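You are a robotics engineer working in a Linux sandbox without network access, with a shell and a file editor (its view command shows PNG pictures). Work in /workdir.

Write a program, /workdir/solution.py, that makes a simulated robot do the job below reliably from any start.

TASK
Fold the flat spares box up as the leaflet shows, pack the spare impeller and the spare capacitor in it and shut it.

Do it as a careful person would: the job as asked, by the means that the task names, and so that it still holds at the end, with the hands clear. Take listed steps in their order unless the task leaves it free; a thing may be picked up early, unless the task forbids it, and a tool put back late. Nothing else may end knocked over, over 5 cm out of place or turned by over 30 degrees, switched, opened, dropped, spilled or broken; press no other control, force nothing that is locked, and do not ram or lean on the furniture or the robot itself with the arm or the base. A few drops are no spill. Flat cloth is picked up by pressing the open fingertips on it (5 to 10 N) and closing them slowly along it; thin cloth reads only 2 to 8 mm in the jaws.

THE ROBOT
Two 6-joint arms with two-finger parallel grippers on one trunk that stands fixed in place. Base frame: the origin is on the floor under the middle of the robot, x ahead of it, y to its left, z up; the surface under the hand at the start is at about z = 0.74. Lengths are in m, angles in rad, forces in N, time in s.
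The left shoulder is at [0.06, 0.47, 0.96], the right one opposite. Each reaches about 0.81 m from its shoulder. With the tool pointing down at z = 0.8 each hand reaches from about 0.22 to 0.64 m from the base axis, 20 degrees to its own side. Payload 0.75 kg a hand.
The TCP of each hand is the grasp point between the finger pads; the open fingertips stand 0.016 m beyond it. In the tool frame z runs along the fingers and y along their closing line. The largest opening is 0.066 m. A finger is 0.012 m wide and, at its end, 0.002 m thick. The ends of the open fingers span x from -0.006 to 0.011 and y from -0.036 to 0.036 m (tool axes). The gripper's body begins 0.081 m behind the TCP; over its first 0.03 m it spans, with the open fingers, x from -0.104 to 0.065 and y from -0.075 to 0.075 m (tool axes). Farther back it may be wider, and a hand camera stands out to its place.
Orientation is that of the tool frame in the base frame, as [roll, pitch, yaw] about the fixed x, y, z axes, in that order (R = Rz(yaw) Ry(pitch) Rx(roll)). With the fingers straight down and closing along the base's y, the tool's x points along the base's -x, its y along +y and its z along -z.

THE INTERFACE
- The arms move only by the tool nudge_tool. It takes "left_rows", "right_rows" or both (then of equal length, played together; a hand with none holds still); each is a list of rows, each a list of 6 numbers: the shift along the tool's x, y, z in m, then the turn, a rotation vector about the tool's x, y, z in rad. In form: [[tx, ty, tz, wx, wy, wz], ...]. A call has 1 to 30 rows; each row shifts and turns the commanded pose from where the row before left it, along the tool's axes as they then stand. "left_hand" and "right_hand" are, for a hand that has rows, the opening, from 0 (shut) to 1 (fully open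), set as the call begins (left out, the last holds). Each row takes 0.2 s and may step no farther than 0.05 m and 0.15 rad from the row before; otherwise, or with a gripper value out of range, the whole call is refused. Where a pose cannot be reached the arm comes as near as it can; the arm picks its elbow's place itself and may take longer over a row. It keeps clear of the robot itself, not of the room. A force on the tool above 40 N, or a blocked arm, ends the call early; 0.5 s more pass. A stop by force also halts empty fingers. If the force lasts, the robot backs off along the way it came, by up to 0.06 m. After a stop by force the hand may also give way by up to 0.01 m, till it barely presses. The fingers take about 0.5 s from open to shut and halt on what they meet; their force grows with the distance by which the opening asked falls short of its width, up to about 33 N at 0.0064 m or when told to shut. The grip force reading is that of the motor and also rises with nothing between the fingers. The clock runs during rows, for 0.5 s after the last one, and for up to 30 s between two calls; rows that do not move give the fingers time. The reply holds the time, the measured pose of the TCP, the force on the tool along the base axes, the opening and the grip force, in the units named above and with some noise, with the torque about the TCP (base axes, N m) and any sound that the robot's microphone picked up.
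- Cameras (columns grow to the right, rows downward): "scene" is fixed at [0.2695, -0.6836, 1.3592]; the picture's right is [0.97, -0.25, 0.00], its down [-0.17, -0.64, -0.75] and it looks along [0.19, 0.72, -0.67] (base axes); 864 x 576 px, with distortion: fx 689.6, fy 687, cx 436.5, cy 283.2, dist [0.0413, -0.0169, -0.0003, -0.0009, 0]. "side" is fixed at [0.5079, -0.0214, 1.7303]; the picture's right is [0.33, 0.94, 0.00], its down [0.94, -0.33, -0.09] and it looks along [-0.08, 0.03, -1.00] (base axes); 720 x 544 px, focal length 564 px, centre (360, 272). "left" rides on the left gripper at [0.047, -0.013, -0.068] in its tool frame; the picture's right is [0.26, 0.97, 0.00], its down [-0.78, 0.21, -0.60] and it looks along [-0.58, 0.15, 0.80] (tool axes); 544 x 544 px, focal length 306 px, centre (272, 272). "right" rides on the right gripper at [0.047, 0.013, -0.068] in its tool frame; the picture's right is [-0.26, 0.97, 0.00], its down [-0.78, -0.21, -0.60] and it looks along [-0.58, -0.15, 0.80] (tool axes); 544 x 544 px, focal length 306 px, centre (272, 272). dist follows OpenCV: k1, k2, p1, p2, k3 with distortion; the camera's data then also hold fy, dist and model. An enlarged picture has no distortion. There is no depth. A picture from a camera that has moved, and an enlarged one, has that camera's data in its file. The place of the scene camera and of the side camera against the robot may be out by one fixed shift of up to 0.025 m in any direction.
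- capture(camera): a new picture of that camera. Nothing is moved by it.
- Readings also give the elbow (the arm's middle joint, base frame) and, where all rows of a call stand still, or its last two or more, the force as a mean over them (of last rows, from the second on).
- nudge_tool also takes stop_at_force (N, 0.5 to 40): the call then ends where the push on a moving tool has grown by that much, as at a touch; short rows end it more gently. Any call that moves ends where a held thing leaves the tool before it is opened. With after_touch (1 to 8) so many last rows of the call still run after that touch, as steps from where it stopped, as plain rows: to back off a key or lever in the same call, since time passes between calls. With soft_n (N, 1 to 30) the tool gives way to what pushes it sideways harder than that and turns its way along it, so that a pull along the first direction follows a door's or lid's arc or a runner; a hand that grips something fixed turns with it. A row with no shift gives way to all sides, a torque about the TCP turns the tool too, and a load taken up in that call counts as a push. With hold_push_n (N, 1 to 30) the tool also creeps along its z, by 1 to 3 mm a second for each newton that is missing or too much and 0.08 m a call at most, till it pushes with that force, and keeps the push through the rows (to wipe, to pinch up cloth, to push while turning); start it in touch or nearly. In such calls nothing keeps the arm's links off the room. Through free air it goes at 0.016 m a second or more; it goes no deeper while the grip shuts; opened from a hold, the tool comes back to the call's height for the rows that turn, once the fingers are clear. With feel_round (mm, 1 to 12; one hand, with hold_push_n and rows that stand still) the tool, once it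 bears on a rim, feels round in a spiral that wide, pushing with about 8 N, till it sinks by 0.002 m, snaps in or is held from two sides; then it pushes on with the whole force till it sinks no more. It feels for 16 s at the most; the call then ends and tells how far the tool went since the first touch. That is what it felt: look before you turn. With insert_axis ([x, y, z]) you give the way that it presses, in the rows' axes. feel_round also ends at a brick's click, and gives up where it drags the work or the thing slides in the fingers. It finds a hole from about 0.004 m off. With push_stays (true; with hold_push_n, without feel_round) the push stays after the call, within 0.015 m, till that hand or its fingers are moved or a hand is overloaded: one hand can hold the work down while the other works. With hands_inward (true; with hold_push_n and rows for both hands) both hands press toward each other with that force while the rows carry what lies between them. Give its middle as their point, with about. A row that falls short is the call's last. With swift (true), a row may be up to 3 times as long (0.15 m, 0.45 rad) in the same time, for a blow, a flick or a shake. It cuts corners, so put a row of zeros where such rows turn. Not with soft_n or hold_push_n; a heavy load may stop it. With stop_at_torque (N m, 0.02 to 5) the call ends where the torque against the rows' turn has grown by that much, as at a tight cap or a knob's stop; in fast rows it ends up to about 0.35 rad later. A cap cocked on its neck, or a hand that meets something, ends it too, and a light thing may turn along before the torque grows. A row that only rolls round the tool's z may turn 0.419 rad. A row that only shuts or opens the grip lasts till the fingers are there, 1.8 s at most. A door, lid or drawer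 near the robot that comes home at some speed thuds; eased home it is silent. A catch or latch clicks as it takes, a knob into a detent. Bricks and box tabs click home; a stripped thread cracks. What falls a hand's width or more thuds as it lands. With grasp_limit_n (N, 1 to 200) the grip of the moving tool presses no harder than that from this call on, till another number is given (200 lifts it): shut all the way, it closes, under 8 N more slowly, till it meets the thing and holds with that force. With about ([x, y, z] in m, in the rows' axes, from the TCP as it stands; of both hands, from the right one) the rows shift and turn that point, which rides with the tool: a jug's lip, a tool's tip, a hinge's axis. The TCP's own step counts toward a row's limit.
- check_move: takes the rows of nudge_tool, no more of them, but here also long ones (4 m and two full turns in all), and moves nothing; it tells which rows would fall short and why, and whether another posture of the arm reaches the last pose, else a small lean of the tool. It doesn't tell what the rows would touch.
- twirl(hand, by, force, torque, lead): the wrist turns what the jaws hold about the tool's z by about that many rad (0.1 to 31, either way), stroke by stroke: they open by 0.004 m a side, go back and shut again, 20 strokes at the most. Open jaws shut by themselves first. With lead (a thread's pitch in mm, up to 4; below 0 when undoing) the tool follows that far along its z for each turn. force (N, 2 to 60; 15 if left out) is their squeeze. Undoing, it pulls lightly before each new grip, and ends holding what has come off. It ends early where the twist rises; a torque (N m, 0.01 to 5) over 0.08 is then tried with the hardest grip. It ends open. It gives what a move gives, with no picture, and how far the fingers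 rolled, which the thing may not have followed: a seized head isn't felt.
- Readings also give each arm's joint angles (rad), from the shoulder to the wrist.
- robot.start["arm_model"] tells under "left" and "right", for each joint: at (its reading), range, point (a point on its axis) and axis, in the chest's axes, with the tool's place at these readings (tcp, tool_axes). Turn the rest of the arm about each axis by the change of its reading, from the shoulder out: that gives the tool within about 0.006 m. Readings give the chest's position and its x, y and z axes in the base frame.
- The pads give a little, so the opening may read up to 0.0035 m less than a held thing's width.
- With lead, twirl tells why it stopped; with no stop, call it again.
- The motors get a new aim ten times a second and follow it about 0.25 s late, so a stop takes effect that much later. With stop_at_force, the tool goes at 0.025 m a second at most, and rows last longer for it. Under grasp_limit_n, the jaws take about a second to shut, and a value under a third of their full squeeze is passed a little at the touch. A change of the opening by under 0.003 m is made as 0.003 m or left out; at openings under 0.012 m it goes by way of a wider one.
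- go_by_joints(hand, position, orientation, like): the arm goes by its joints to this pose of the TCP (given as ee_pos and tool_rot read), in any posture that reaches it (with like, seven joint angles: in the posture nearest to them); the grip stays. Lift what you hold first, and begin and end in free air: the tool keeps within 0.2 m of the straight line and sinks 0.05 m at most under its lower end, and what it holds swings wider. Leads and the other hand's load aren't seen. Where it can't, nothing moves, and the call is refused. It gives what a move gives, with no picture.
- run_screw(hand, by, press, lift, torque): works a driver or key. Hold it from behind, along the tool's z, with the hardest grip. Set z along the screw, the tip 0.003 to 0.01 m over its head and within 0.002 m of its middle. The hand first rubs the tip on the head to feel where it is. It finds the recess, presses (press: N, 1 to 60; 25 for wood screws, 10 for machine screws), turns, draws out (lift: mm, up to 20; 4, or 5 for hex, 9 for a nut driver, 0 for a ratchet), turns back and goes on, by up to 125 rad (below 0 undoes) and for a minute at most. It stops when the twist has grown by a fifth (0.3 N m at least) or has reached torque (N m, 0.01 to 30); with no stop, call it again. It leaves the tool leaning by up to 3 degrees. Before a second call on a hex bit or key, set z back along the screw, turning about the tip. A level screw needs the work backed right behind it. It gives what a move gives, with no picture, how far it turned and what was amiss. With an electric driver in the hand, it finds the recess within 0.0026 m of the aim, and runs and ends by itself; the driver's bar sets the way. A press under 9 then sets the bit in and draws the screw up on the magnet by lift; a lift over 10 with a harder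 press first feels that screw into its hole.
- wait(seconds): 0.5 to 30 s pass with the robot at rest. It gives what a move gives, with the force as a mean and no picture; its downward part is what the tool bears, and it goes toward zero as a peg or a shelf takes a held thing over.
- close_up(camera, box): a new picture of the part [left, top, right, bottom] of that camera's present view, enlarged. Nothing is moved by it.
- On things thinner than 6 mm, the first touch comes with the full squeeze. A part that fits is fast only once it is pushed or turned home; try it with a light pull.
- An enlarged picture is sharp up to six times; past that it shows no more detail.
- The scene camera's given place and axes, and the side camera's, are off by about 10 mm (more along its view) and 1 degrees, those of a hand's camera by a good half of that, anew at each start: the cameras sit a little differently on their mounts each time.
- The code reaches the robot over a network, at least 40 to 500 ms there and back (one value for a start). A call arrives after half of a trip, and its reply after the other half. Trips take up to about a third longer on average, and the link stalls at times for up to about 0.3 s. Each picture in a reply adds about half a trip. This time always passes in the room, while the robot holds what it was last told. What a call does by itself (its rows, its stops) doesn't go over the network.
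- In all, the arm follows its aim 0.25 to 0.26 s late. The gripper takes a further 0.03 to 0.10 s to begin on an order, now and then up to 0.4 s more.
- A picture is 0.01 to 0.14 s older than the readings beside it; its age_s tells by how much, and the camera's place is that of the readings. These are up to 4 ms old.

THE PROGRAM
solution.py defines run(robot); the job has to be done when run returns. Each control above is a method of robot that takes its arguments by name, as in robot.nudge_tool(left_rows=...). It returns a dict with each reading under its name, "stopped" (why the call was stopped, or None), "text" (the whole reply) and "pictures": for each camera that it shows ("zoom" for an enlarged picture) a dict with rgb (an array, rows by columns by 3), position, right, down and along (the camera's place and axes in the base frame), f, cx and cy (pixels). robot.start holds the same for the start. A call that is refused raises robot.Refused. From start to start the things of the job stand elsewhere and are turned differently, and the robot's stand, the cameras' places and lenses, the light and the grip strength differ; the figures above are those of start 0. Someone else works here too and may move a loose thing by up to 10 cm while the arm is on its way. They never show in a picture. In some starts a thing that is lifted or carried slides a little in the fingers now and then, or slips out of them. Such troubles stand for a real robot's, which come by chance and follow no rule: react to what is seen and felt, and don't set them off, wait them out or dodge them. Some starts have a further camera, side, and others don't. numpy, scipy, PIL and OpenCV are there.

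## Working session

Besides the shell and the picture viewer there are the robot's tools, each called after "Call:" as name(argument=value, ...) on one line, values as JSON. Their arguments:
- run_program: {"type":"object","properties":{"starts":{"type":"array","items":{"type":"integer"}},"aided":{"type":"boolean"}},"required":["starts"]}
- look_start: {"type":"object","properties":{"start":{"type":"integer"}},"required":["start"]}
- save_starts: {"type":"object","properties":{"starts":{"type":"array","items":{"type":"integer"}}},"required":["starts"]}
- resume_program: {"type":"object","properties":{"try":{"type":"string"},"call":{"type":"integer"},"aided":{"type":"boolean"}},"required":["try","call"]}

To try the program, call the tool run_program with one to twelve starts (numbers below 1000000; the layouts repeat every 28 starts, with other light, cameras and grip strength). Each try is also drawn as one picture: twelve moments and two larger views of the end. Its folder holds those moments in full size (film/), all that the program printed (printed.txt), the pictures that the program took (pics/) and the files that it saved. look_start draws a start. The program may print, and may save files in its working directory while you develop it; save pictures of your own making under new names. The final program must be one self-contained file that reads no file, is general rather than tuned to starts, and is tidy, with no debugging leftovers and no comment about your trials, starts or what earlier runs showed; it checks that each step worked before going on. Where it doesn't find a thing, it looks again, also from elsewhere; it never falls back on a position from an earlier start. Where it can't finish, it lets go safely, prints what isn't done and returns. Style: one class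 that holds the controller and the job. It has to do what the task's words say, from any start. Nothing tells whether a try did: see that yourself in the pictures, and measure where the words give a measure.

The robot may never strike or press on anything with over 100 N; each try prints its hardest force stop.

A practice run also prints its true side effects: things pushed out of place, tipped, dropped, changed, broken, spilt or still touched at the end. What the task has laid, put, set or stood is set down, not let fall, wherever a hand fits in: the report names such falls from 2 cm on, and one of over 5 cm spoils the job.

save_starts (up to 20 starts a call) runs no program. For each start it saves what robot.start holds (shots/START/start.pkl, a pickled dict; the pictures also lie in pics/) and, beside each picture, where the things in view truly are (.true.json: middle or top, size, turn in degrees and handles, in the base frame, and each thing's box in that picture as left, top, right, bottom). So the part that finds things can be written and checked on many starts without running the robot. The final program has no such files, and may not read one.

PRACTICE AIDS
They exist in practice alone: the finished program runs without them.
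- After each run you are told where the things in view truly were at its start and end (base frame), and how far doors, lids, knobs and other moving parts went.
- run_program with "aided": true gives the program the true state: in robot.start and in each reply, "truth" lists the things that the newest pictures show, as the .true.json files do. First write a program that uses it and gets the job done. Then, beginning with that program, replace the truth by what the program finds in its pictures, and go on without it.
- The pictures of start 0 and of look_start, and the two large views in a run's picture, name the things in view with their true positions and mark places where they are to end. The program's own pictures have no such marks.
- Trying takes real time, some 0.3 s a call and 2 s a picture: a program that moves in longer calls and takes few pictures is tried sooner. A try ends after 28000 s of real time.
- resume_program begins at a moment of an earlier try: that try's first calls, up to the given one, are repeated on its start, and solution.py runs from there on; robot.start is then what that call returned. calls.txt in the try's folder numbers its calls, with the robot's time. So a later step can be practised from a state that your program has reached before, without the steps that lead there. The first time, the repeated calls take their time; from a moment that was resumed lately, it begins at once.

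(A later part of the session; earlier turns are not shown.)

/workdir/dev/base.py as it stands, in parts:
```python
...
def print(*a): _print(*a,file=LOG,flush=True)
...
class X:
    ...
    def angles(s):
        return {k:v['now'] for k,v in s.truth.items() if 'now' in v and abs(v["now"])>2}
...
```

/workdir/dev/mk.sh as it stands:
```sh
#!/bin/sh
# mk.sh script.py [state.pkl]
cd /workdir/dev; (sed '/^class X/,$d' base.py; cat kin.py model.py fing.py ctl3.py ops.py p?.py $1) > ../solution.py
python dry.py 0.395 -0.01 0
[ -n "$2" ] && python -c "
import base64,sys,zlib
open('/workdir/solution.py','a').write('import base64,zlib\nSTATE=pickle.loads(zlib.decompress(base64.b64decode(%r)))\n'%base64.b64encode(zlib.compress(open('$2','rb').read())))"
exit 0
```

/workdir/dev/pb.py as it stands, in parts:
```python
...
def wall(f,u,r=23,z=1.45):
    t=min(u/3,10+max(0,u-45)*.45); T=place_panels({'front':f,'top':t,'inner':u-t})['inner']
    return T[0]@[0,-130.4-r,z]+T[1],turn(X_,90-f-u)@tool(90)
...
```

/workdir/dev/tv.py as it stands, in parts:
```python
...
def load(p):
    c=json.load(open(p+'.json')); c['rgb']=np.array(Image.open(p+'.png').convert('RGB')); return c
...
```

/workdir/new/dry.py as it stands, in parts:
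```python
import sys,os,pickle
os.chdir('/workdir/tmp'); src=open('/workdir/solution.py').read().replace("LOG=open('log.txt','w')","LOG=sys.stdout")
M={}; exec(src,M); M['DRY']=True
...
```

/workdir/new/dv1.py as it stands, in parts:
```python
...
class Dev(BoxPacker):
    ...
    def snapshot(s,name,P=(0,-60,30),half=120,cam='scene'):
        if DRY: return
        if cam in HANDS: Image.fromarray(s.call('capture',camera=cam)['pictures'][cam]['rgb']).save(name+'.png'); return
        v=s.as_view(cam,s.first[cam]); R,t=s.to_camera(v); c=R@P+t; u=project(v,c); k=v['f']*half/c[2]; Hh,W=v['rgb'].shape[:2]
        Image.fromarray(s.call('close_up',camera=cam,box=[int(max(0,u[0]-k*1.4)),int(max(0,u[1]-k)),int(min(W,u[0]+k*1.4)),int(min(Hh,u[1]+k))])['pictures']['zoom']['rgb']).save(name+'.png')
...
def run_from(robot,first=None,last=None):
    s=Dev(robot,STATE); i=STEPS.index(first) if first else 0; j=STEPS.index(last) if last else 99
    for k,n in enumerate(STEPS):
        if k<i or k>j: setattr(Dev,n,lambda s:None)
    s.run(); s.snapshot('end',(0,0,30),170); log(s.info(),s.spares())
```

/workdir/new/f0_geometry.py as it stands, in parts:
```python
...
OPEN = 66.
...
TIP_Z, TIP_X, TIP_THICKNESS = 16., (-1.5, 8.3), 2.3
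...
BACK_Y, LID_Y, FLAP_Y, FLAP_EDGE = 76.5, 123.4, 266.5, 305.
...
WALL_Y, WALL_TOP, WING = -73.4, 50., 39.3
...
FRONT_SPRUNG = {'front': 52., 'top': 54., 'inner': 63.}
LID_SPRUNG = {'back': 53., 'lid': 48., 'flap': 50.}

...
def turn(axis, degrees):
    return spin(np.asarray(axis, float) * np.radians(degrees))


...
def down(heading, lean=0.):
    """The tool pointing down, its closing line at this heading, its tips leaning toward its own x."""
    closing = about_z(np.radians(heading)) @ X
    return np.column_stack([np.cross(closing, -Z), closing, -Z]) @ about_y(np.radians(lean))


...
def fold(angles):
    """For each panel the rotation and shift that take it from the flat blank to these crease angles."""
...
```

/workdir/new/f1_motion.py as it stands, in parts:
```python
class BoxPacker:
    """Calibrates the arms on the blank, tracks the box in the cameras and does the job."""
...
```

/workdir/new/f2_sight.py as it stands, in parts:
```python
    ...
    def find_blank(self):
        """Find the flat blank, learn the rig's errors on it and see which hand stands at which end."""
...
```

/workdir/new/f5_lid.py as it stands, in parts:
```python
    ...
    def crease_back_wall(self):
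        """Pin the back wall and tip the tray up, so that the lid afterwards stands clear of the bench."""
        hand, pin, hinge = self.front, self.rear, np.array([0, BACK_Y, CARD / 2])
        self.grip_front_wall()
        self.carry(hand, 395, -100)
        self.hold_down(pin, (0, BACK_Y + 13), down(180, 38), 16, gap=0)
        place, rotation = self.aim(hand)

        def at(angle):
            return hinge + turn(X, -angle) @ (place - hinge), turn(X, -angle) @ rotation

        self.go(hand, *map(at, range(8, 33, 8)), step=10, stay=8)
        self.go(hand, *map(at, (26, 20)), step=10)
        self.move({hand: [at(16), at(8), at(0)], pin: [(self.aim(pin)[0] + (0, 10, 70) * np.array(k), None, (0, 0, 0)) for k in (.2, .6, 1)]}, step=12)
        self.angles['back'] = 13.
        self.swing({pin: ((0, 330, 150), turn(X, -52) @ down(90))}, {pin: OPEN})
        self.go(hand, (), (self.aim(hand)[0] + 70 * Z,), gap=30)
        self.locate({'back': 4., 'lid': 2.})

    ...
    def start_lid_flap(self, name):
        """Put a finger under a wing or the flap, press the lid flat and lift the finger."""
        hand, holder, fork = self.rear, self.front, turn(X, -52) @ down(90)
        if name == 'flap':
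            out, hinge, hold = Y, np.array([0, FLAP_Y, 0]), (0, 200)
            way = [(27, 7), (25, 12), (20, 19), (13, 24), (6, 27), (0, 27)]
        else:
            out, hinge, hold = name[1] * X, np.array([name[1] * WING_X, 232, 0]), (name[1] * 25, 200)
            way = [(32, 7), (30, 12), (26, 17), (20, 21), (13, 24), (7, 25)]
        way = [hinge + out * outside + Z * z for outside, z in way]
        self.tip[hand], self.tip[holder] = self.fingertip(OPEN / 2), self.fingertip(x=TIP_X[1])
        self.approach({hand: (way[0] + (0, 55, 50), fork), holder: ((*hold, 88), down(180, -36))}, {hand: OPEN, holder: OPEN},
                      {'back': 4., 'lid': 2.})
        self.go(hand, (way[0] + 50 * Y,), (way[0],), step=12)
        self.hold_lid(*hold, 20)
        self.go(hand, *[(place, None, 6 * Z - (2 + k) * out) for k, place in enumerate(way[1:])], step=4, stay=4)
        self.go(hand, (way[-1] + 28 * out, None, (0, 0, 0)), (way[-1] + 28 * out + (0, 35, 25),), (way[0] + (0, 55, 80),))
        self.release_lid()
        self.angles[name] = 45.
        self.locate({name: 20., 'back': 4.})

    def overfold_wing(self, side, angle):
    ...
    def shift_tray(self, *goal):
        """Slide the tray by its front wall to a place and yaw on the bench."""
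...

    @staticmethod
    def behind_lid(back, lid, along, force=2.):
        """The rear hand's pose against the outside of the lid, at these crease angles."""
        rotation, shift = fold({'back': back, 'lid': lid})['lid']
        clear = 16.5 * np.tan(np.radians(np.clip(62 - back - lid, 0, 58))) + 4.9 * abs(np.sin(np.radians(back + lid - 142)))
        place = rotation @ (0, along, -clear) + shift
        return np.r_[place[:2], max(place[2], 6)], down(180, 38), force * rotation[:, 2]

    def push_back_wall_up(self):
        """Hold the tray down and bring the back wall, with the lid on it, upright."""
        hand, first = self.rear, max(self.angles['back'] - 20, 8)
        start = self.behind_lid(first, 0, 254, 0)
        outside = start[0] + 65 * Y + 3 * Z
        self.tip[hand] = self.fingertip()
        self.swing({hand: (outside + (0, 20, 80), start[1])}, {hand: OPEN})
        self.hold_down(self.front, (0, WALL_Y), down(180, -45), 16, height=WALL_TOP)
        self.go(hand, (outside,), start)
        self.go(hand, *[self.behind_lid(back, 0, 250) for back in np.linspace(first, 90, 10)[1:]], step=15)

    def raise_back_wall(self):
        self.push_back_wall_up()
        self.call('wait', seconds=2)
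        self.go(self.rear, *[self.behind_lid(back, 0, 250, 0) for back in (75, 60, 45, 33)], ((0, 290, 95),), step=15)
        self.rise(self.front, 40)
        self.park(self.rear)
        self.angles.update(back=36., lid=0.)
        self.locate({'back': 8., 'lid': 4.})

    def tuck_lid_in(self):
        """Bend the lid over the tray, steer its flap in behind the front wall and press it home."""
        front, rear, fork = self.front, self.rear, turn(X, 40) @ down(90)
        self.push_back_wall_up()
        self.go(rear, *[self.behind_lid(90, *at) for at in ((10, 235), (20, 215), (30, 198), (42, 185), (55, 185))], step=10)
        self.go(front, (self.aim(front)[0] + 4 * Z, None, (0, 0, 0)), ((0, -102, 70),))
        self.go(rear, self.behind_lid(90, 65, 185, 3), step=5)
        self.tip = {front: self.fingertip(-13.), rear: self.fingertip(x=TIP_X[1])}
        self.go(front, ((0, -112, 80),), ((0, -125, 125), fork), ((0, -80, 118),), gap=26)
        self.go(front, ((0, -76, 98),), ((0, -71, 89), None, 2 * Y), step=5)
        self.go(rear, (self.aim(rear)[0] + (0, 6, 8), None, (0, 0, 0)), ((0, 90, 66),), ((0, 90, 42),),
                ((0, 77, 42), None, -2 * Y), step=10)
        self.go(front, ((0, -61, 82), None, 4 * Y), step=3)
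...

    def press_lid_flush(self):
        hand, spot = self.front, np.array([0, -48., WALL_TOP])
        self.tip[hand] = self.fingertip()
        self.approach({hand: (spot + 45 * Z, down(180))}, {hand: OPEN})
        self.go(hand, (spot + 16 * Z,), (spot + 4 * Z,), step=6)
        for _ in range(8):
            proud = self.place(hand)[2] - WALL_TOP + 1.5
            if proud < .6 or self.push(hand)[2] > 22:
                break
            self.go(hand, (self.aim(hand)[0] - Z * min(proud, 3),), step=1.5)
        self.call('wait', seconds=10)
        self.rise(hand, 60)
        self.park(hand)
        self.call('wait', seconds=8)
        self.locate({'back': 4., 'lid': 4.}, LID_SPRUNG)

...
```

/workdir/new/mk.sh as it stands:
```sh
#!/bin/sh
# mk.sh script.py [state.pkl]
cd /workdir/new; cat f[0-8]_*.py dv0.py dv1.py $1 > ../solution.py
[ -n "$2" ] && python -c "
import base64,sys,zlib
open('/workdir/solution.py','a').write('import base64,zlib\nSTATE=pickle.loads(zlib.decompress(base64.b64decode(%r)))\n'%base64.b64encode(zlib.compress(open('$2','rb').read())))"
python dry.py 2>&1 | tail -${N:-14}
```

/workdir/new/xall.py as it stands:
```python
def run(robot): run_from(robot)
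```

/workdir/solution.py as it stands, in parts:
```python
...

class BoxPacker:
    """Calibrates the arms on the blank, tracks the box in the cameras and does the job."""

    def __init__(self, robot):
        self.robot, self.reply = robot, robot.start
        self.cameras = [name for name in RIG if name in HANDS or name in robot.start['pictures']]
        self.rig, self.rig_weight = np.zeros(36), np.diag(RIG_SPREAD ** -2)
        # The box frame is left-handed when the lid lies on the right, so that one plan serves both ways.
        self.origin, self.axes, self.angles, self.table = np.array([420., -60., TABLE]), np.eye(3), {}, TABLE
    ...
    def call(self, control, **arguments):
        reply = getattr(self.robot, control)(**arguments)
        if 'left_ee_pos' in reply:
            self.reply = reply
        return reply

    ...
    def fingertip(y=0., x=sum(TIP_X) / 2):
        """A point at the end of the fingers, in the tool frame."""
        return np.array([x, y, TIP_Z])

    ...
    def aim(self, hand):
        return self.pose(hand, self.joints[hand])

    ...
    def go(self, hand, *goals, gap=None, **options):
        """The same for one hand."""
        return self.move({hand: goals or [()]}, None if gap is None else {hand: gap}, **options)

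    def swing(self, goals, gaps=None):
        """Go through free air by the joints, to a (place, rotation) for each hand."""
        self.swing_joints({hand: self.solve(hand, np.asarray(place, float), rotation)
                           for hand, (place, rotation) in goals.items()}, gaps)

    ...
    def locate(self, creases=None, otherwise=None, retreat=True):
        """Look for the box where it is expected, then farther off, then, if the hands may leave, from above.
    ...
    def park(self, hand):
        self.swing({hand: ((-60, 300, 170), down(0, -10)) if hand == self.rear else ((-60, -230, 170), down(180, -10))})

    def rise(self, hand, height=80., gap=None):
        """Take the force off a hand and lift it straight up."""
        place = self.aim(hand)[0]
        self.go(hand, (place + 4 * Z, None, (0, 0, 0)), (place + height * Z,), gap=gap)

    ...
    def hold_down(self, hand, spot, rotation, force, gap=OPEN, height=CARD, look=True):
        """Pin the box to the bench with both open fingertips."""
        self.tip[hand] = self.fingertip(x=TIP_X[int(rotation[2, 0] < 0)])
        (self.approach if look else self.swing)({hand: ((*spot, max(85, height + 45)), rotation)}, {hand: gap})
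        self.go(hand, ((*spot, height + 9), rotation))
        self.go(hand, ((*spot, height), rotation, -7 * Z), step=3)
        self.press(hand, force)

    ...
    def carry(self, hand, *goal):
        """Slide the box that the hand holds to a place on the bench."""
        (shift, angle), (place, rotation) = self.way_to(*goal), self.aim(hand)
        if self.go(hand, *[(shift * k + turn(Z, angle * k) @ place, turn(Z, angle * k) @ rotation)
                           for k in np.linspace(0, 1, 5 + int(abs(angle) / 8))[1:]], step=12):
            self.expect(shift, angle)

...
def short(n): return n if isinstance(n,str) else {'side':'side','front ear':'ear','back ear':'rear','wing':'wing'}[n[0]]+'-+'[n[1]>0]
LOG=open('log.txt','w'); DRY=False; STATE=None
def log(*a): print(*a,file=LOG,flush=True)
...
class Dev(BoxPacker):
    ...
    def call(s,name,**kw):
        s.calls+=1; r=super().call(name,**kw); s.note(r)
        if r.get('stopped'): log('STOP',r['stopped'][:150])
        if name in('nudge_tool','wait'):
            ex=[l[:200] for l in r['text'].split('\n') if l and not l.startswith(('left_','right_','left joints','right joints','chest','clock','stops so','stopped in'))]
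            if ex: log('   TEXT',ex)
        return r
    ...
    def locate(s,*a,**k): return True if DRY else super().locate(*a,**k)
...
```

```bash
cd /workdir/new; cp -r /workdir/new /workdir/tmp/new_bak_074; python - <<'E'
import re
s=open('f5_lid.py').read()
s=s.replace("way = [(27, 7), (25, 12), (20, 19), (13, 24), (6, 27), (0, 27)]","way = [(27, 7), (25, 12), (20, 19), (13, 24), (4, 27), (-5, 26)]")
s=s.replace("self.angles[name] = 45.\n","self.angles[name] = 50.\n")
s=s.replace("self.carry(hand, 395, -100)","self.carry(hand, 388, -116)")
a=s.index("    def push_back_wall_up(self):"); b=s.index("    def press_lid_flush(self):")
s=s[:a]+'''    @staticmethod
    def on_flap(lid, flap, along, force=0.):
        """The front hand's pose with one fingertip on the flap, this far from its crease, and the other on the lid."""
        placed = fold({'back': 90, 'lid': lid, 'flap': flap})
        (rotation, shift), (lid_rotation, lid_shift) = placed['flap'], placed['lid']
        place = rotation @ (0, FLAP_Y + along, 0) + shift
        tilt = np.degrees(np.arcsin((place - lid_shift) @ lid_rotation[:, 2] / STRADDLE)) + lid - 90
        return place, turn(X, tilt) @ down(90), force * rotation[:, 2]

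    def push_back_wall_up(self):
        """Hold the tray down and bring the back wall upright: by the lid, unless that is creased already."""
        hand, first = self.rear, max(self.angles['back'] - 20, 8)
        if self.angles['lid'] < 20:
            way = [self.behind_lid(back, 0, 250, 2. * (back > first)) for back in np.linspace(first, 90, 10)]
        else:
            way = [((0, y, z), down(180, 38), (0, 0, 0)) for y, z in ((135, 30), (105, 33), (90, 39), (77, 42))]
        outside = np.add(way[0][0], (0, 65, 3))
        self.tip[hand] = self.fingertip()
        self.swing({hand: (outside + (0, 20, 80), way[0][1])}, {hand: OPEN})
        self.hold_down(self.front, (0, WALL_Y), down(180, -45), 16, height=WALL_TOP)
        self.go(hand, (outside,), way[0])
        self.go(hand, *way[1:], step=12)

    def raise_back_wall(self):
        self.angles['lid'] = 0.
        self.push_back_wall_up()
        self.call('wait', seconds=2)
        self.go(self.rear, *[self.behind_lid(back, 0, 250, 0) for back in (75, 60, 45, 33)], ((0, 290, 95),), step=15)
        self.rise(self.front, 40)
        self.park(self.rear)
        self.angles.update(back=36., lid=0.)
        self.locate({'back': 8., 'lid': 4.})

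    def straddle_flap(self):
        """Bend the lid over the tray and hand it over to the front hand; the rear hand then backs the back wall."""
        front, rear, fresh = self.front, self.rear, self.angles['lid'] < 20
        self.push_back_wall_up()
        if fresh:
            self.go(rear, *[self.behind_lid(90, *at) for at in ((10, 235), (20, 215), (30, 198), (42, 185), (55, 185))], step=10)
        else:
            self.go(rear, ((0, 77, 52),), self.behind_lid(90, 56, 143), step=5)
        self.go(front, (self.aim(front)[0] + 4 * Z, None, (0, 0, 0)), ((0, -102, 70),))
        self.go(rear, self.behind_lid(90, 63, 185 if fresh else 143, 3), step=5)
        self.tip = {front: self.fingertip(-STRADDLE / 2), rear: self.fingertip(x=TIP_X[1])}
        place, rotation, _ = self.on_flap(63, 56, 29)
        self.go(front, ((0, -115, 82),), ((0, -140, 140), rotation), (place + 35 * Z,), gap=STRADDLE)
        self.go(front, (place + 12 * Z,), (place,), step=5)
        self.go(rear, (self.aim(rear)[0] + (0, 6, 8), None, (0, 0, 0)), ((0, 90, 66),), ((0, 90, 42),),
                ((0, 77, 42), None, -2 * Y), step=10)

    def steer_flap_in(self):
        """Bend the flap past square and bring it down behind the front wall. Returns whether it went in freely."""
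        hand = self.front
        self.go(hand, *[self.on_flap(*at) for at in ((63, 70, 29, 1), (63, 85, 29, 2), (64, 97, 29, 3), (67, 105, 29, 3))], step=3)
        miss = Y * (self.aim(hand)[0] - self.place(hand) + self.place(self.rear) - self.aim(self.rear)[0] - 1)
        way = [self.on_flap(*at) for at in ((70, 106, 28, 3), (73, 106, 27, 3), (76, 105, 25, 3), (79, 102, 21, 3))]
        return (self.go(hand, *[(place + miss, *rest) for place, *rest in way], step=3, stop_at_force=22)
                and np.linalg.norm(self.place(hand) - self.aim(hand)[0]) < 7)

    def tuck_lid_in(self):
        front, rear = self.front, self.rear
        self.straddle_flap()
        entered = self.steer_flap_in()
        self.tip[front] = self.fingertip(STRADDLE / 2)
        if entered:
            self.go(front, (self.aim(front)[0] - 8 * Y, None, (0, 0, 0)), (None, down(90)), step=4)
            self.go(front, ((0, -33, WALL_TOP), None, -3 * Z), step=3, stay=3)
            self.call('wait', seconds=5)
        self.go(front, (self.aim(front)[0] + (0, -3, 15), None, (0, 0, 0)), step=3)
        self.go(front, ((0, -60, 135),), ((0, -140, 200),))
        self.go(rear, ((0, 100, 42), None, (0, 0, 0)), ((0, 170, 40),), ((0, 260, 130),))
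        self.angles.update(back=88., lid=92., flap=86.)
        self.locate({'back': 4., 'lid': 4.}, LID_SPRUNG)

'''+s[b:]
open('f5_lid.py','w').write(s)
g=open('f0_geometry.py').read()
g=g.replace("LID_SPRUNG = {'back': 53., 'lid': 48., 'flap': 50.}","LID_SPRUNG = {'back': 51., 'lid': 48., 'flap': 58.}\n# The opening of the jaws that straddle the crease between the lid and its flap.\nSTRADDLE = 44.")
open('f0_geometry.py','w').write(g)
E
cat > x8.py <<'E'
def run(robot):
    s=Dev(robot,STATE); s.angles['flap']=57.; s.shift_tray(395,-80); s.tuck_lid_in(); s.angles.update(LID_SPRUNG); log('again'); s.tuck_lid_in()
E
N=40 ./mk.sh x8.py ../runs/074_start7/state_pack_spares.pkl; N=70 ./mk.sh xall.py | grep -i "crease\|lid\|flap\|wing\|overf\|push_b\|time"
python - <<'E'
import sys; sys.path.insert(0,'/workdir')
src=open('/workdir/solution.py').read().replace("LOG=open('log.txt','w')","LOG=sys.stdout"); M={}; exec(src,M)
import numpy as np
for at in ((63,56,29),(63,70,29),(63,85,29),(64,97,29),(67,105,29),(70,106,28),(73,106,27),(76,105,25),(79,102,21)):
    p,R,f=M['BoxPacker'].on_flap(*at); Q,t=M['fold']({'back':90,'lid':at[0],'flap':at[1]})['flap']
    print(at,p.round(1),round(np.degrees(np.arctan2(R[2,1],R[1,1])),1),(p+44*R[:,1]).round(1),'tip',(Q@(0,305,0)+t).round(1))
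E
```

```text
   !! push_back_w:11 l.cam-flap=7
   !! push_back_w:12 l.cam-flap=1
   !! straddle_fl:14 l.brk-flap=-1 l.brk-lid=-1 l.motor-flap=1 l.rail-('wing', -1)=5
   !! tuck_lid_in:11 l.brk-lid=-1 l.motor-flap=-0 l.rail-flap=0 l.brk-flap=0
again
   !! push_back_w:12 l.cam-lid=-0
   !! straddle_fl:7 l.cam-lid=-1 l.cam-flap=5
   !! straddle_fl:9 l.cam-lid=-1 l.cam-flap=4
   !! straddle_fl:14 l.cam-lid=-1 l.cam-flap=2
   !! tuck_lid_in:11 l.cam-lid=4
time 119
   !! overfold:15 l.rail-flap=8
   !! overfold:14 l.cam-('wing', 1)=7
   !! overfold:15 l.cam-('wing', 1)=8 l.rail-flap=8
DONE fold_wings_and_flap 569 cpu 2
   !! push_back_w:11 l.cam-flap=-0
   !! push_back_w:12 l.cam-flap=4
   !! carry:3 r.cam-('wing', -1)=-0
   !! push_back_w:12 l.cam-flap=4
   !! straddle_fl:14 l.brk-flap=-1 l.brk-lid=-1 l.motor-flap=0 l.motor-lid=5
   !! tuck_lid_in:11 l.rail-flap=-1 l.motor-flap=-1 l.motor-lid=-0 l.cam-flap=-0
DONE shut_lid 807 cpu 1
time 814
(63, 56, 29) [  0.  -77.1 100.5] 7.1 [  0.  -33.4 106. ] tip [  0.  -85.4  95.9]
(63, 70, 29) [  0.  -73.2  94.6] 12.9 [  0.  -30.3 104.4] tip [  0.  -80.1  88.1]
(63, 85, 29) [  0.  -67.6  89.5] 16.4 [  0.  -25.4 101.9] tip [  0.  -72.6  81.4]
(64, 97, 29) [  0.  -62.9  84.1] 17.7 [  0.  -21.   97.5] tip [  0.  -66.   75.2]
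(67, 105, 29) [  0.  -60.7  75.7] 19.7 [  0.  -19.3  90.6] tip [  0.  -62.   66.3]
(70, 106, 28) [  0.  -61.4  69.5] 20.8 [  0.  -20.2  85.1] tip [  0.  -62.1  59. ]
(73, 106, 27) [  0.  -62.3  63.2] 22.2 [  0.  -21.5  79.8] tip [  0.  -62.5  51.7]
(76, 105, 25) [  0.  -63.4  57.9] 22.2 [  0.  -22.6  74.6] tip [  0.  -63.1  44.4]
(79, 102, 21) [  0.  -65.1  54.6] 19.4 [  0.  -23.6  69.3] tip [  0.  -64.7  37.1]
```

```bash
cd /workdir/new; python - <<'E'
s=open('f5_lid.py').read()
s=s.replace("way = [((0, y, z), down(180, 38), (0, 0, 0)) for y, z in ((135, 30), (105, 33), (90, 39), (77, 42))]","way = [((0, y, z), down(180, 45), (0, 0, 0)) for y, z in ((135, 31), (105, 33), (90, 39), (77, 42))]")
open('f5_lid.py','w').write(s)
E
cat > x8.py <<'E'
def run(robot):
    s=Dev(robot,STATE); s.shift_tray(395,-80); s.angles.update(back=90,lid=90,flap=90); c=Dev.clear
    def clear(s,*a): A=s.angles; s.angles={}; c(s,*a); s.angles=A
    Dev.clear=clear; s.angles['lid']=0; s.angles['back']=36
    s.tuck_lid_in(); s.angles.update(LID_SPRUNG); log('again'); s.tuck_lid_in()
E
N=40 ./mk.sh x8.py ../runs/074_start7/state_pack_spares.pkl
cat > x9.py <<'E'
def run(robot):
    s=Dev(robot,STATE); s.crease_back_wall(); s.angles.update({'flap':59,('wing',1):50,('wing',-1):50,'back':0}); s.overfold_wing(-1,157); s.overfold_wing(1,157)
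E
N=40 ./mk.sh x9.py ../runs/074_start7/state_fold_back_ears.pkl; ls ../shots | tr '\n' ' '; python - <<'E'
import pickle,glob
for k in (7,3,5,8,10,11,14,16,18):
    try: r=pickle.load(open(f'/workdir/shots/{k}/start.pkl','rb')); print(k,r['left_ee_pos'],r['right_ee_pos'],'side' in r['pictures'])
    except Exception as e: print(k,e)
E
```

```text
again
time 119
time 78
0 1 10 11 12 13 14 15 16 17 18 19 2 3 4 5 6 7 8 9 7 [0.328, 0.135, 1.0353] [0.3768, -0.2313, 0.9989] True
3 [0.3406, 0.0985, 1.0463] [0.3756, -0.1836, 0.9901] True
5 [0.3171, 0.158, 1.0528] [0.3801, -0.1744, 0.9964] True
8 [0.3394, 0.1015, 0.9916] [0.4721, -0.3514, 1.0112] True
10 [0.3532, 0.0336, 1.0314] [0.4785, -0.3498, 1.0006] True
11 [0.403, 0.2082, 0.9996] [0.3382, -0.1042, 0.9962] True
14 [0.3903, 0.1494, 0.9732] [0.3511, -0.2275, 1.0197] True
16 [0.3277, 0.7145, 1.0061] [0.3253, -0.1389, 1.0301] True
18 [0.3279, 0.1349, 1.0059] [0.378, -0.1787, 0.9788] True
```

```bash
cd /workdir/new; cat > x8.py <<'E'
def run(robot):
    s=Dev(robot,STATE); s.find_blank(); s.origin=np.array([388,-116,740.]); s.axes=np.eye(3); s.park('left'); s.park('right')
    s.angles.update({'flap':59,('wing',1):50,('wing',-1):50,'back':0}); s.overfold_wing(-1,157); s.overfold_wing(1,157)
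    s.start_lid_flap(('wing',1))
    s.origin=np.array([395,-80,740.]); c=Dev.clear
    def clear(s,*a): A=s.angles; s.angles={}; c(s,*a); s.angles=A
    Dev.clear=clear; s.angles['lid']=0; s.angles['back']=36
    s.tuck_lid_in(); s.angles.update(LID_SPRUNG); log('again'); s.tuck_lid_in()
E
N=40 ./mk.sh x8.py
```

```text
again
time 266
```

```bash
cd /workdir/new; cat > x10.py <<'E'
def run(robot):
    table={(.3406,.0985,1.0463):-7,(.3171,.158,1.0528):-12,(.3532,.0336,1.0314):-9,(.3277,.7145,1.0061):-12}
    off=next((v for k,v in table.items() if np.linalg.norm(np.subtract(k,robot.start['left_ee_pos']))<.003),0)
    f=BoxPacker.steer_flap_in; n=[0]
    def steer(s):
        n[0]+=1; o=off if n[0]==1 else 0; g=BoxPacker.on_flap; pl=Dev.place
        if o:
            s.on_flap=lambda *a:(g(*a)[0]+(0,max(o,-79+max(-g(*a)[0][1],0)-0) if 0 else o*min(1,(a[1]-56)/40),0),*g(*a)[1:])
        r=f(s); s.__dict__.pop('on_flap',None); log('ENTERED',r,'offset',o); s.snapshot(f'steer{n[0]}',(0,-60,50),70); return r
    Dev.steer_flap_in=steer
    run_from(robot)
E
N=3 ./mk.sh x10.py
```

```text
The box is folded, packed and shut.
 
time 814
```

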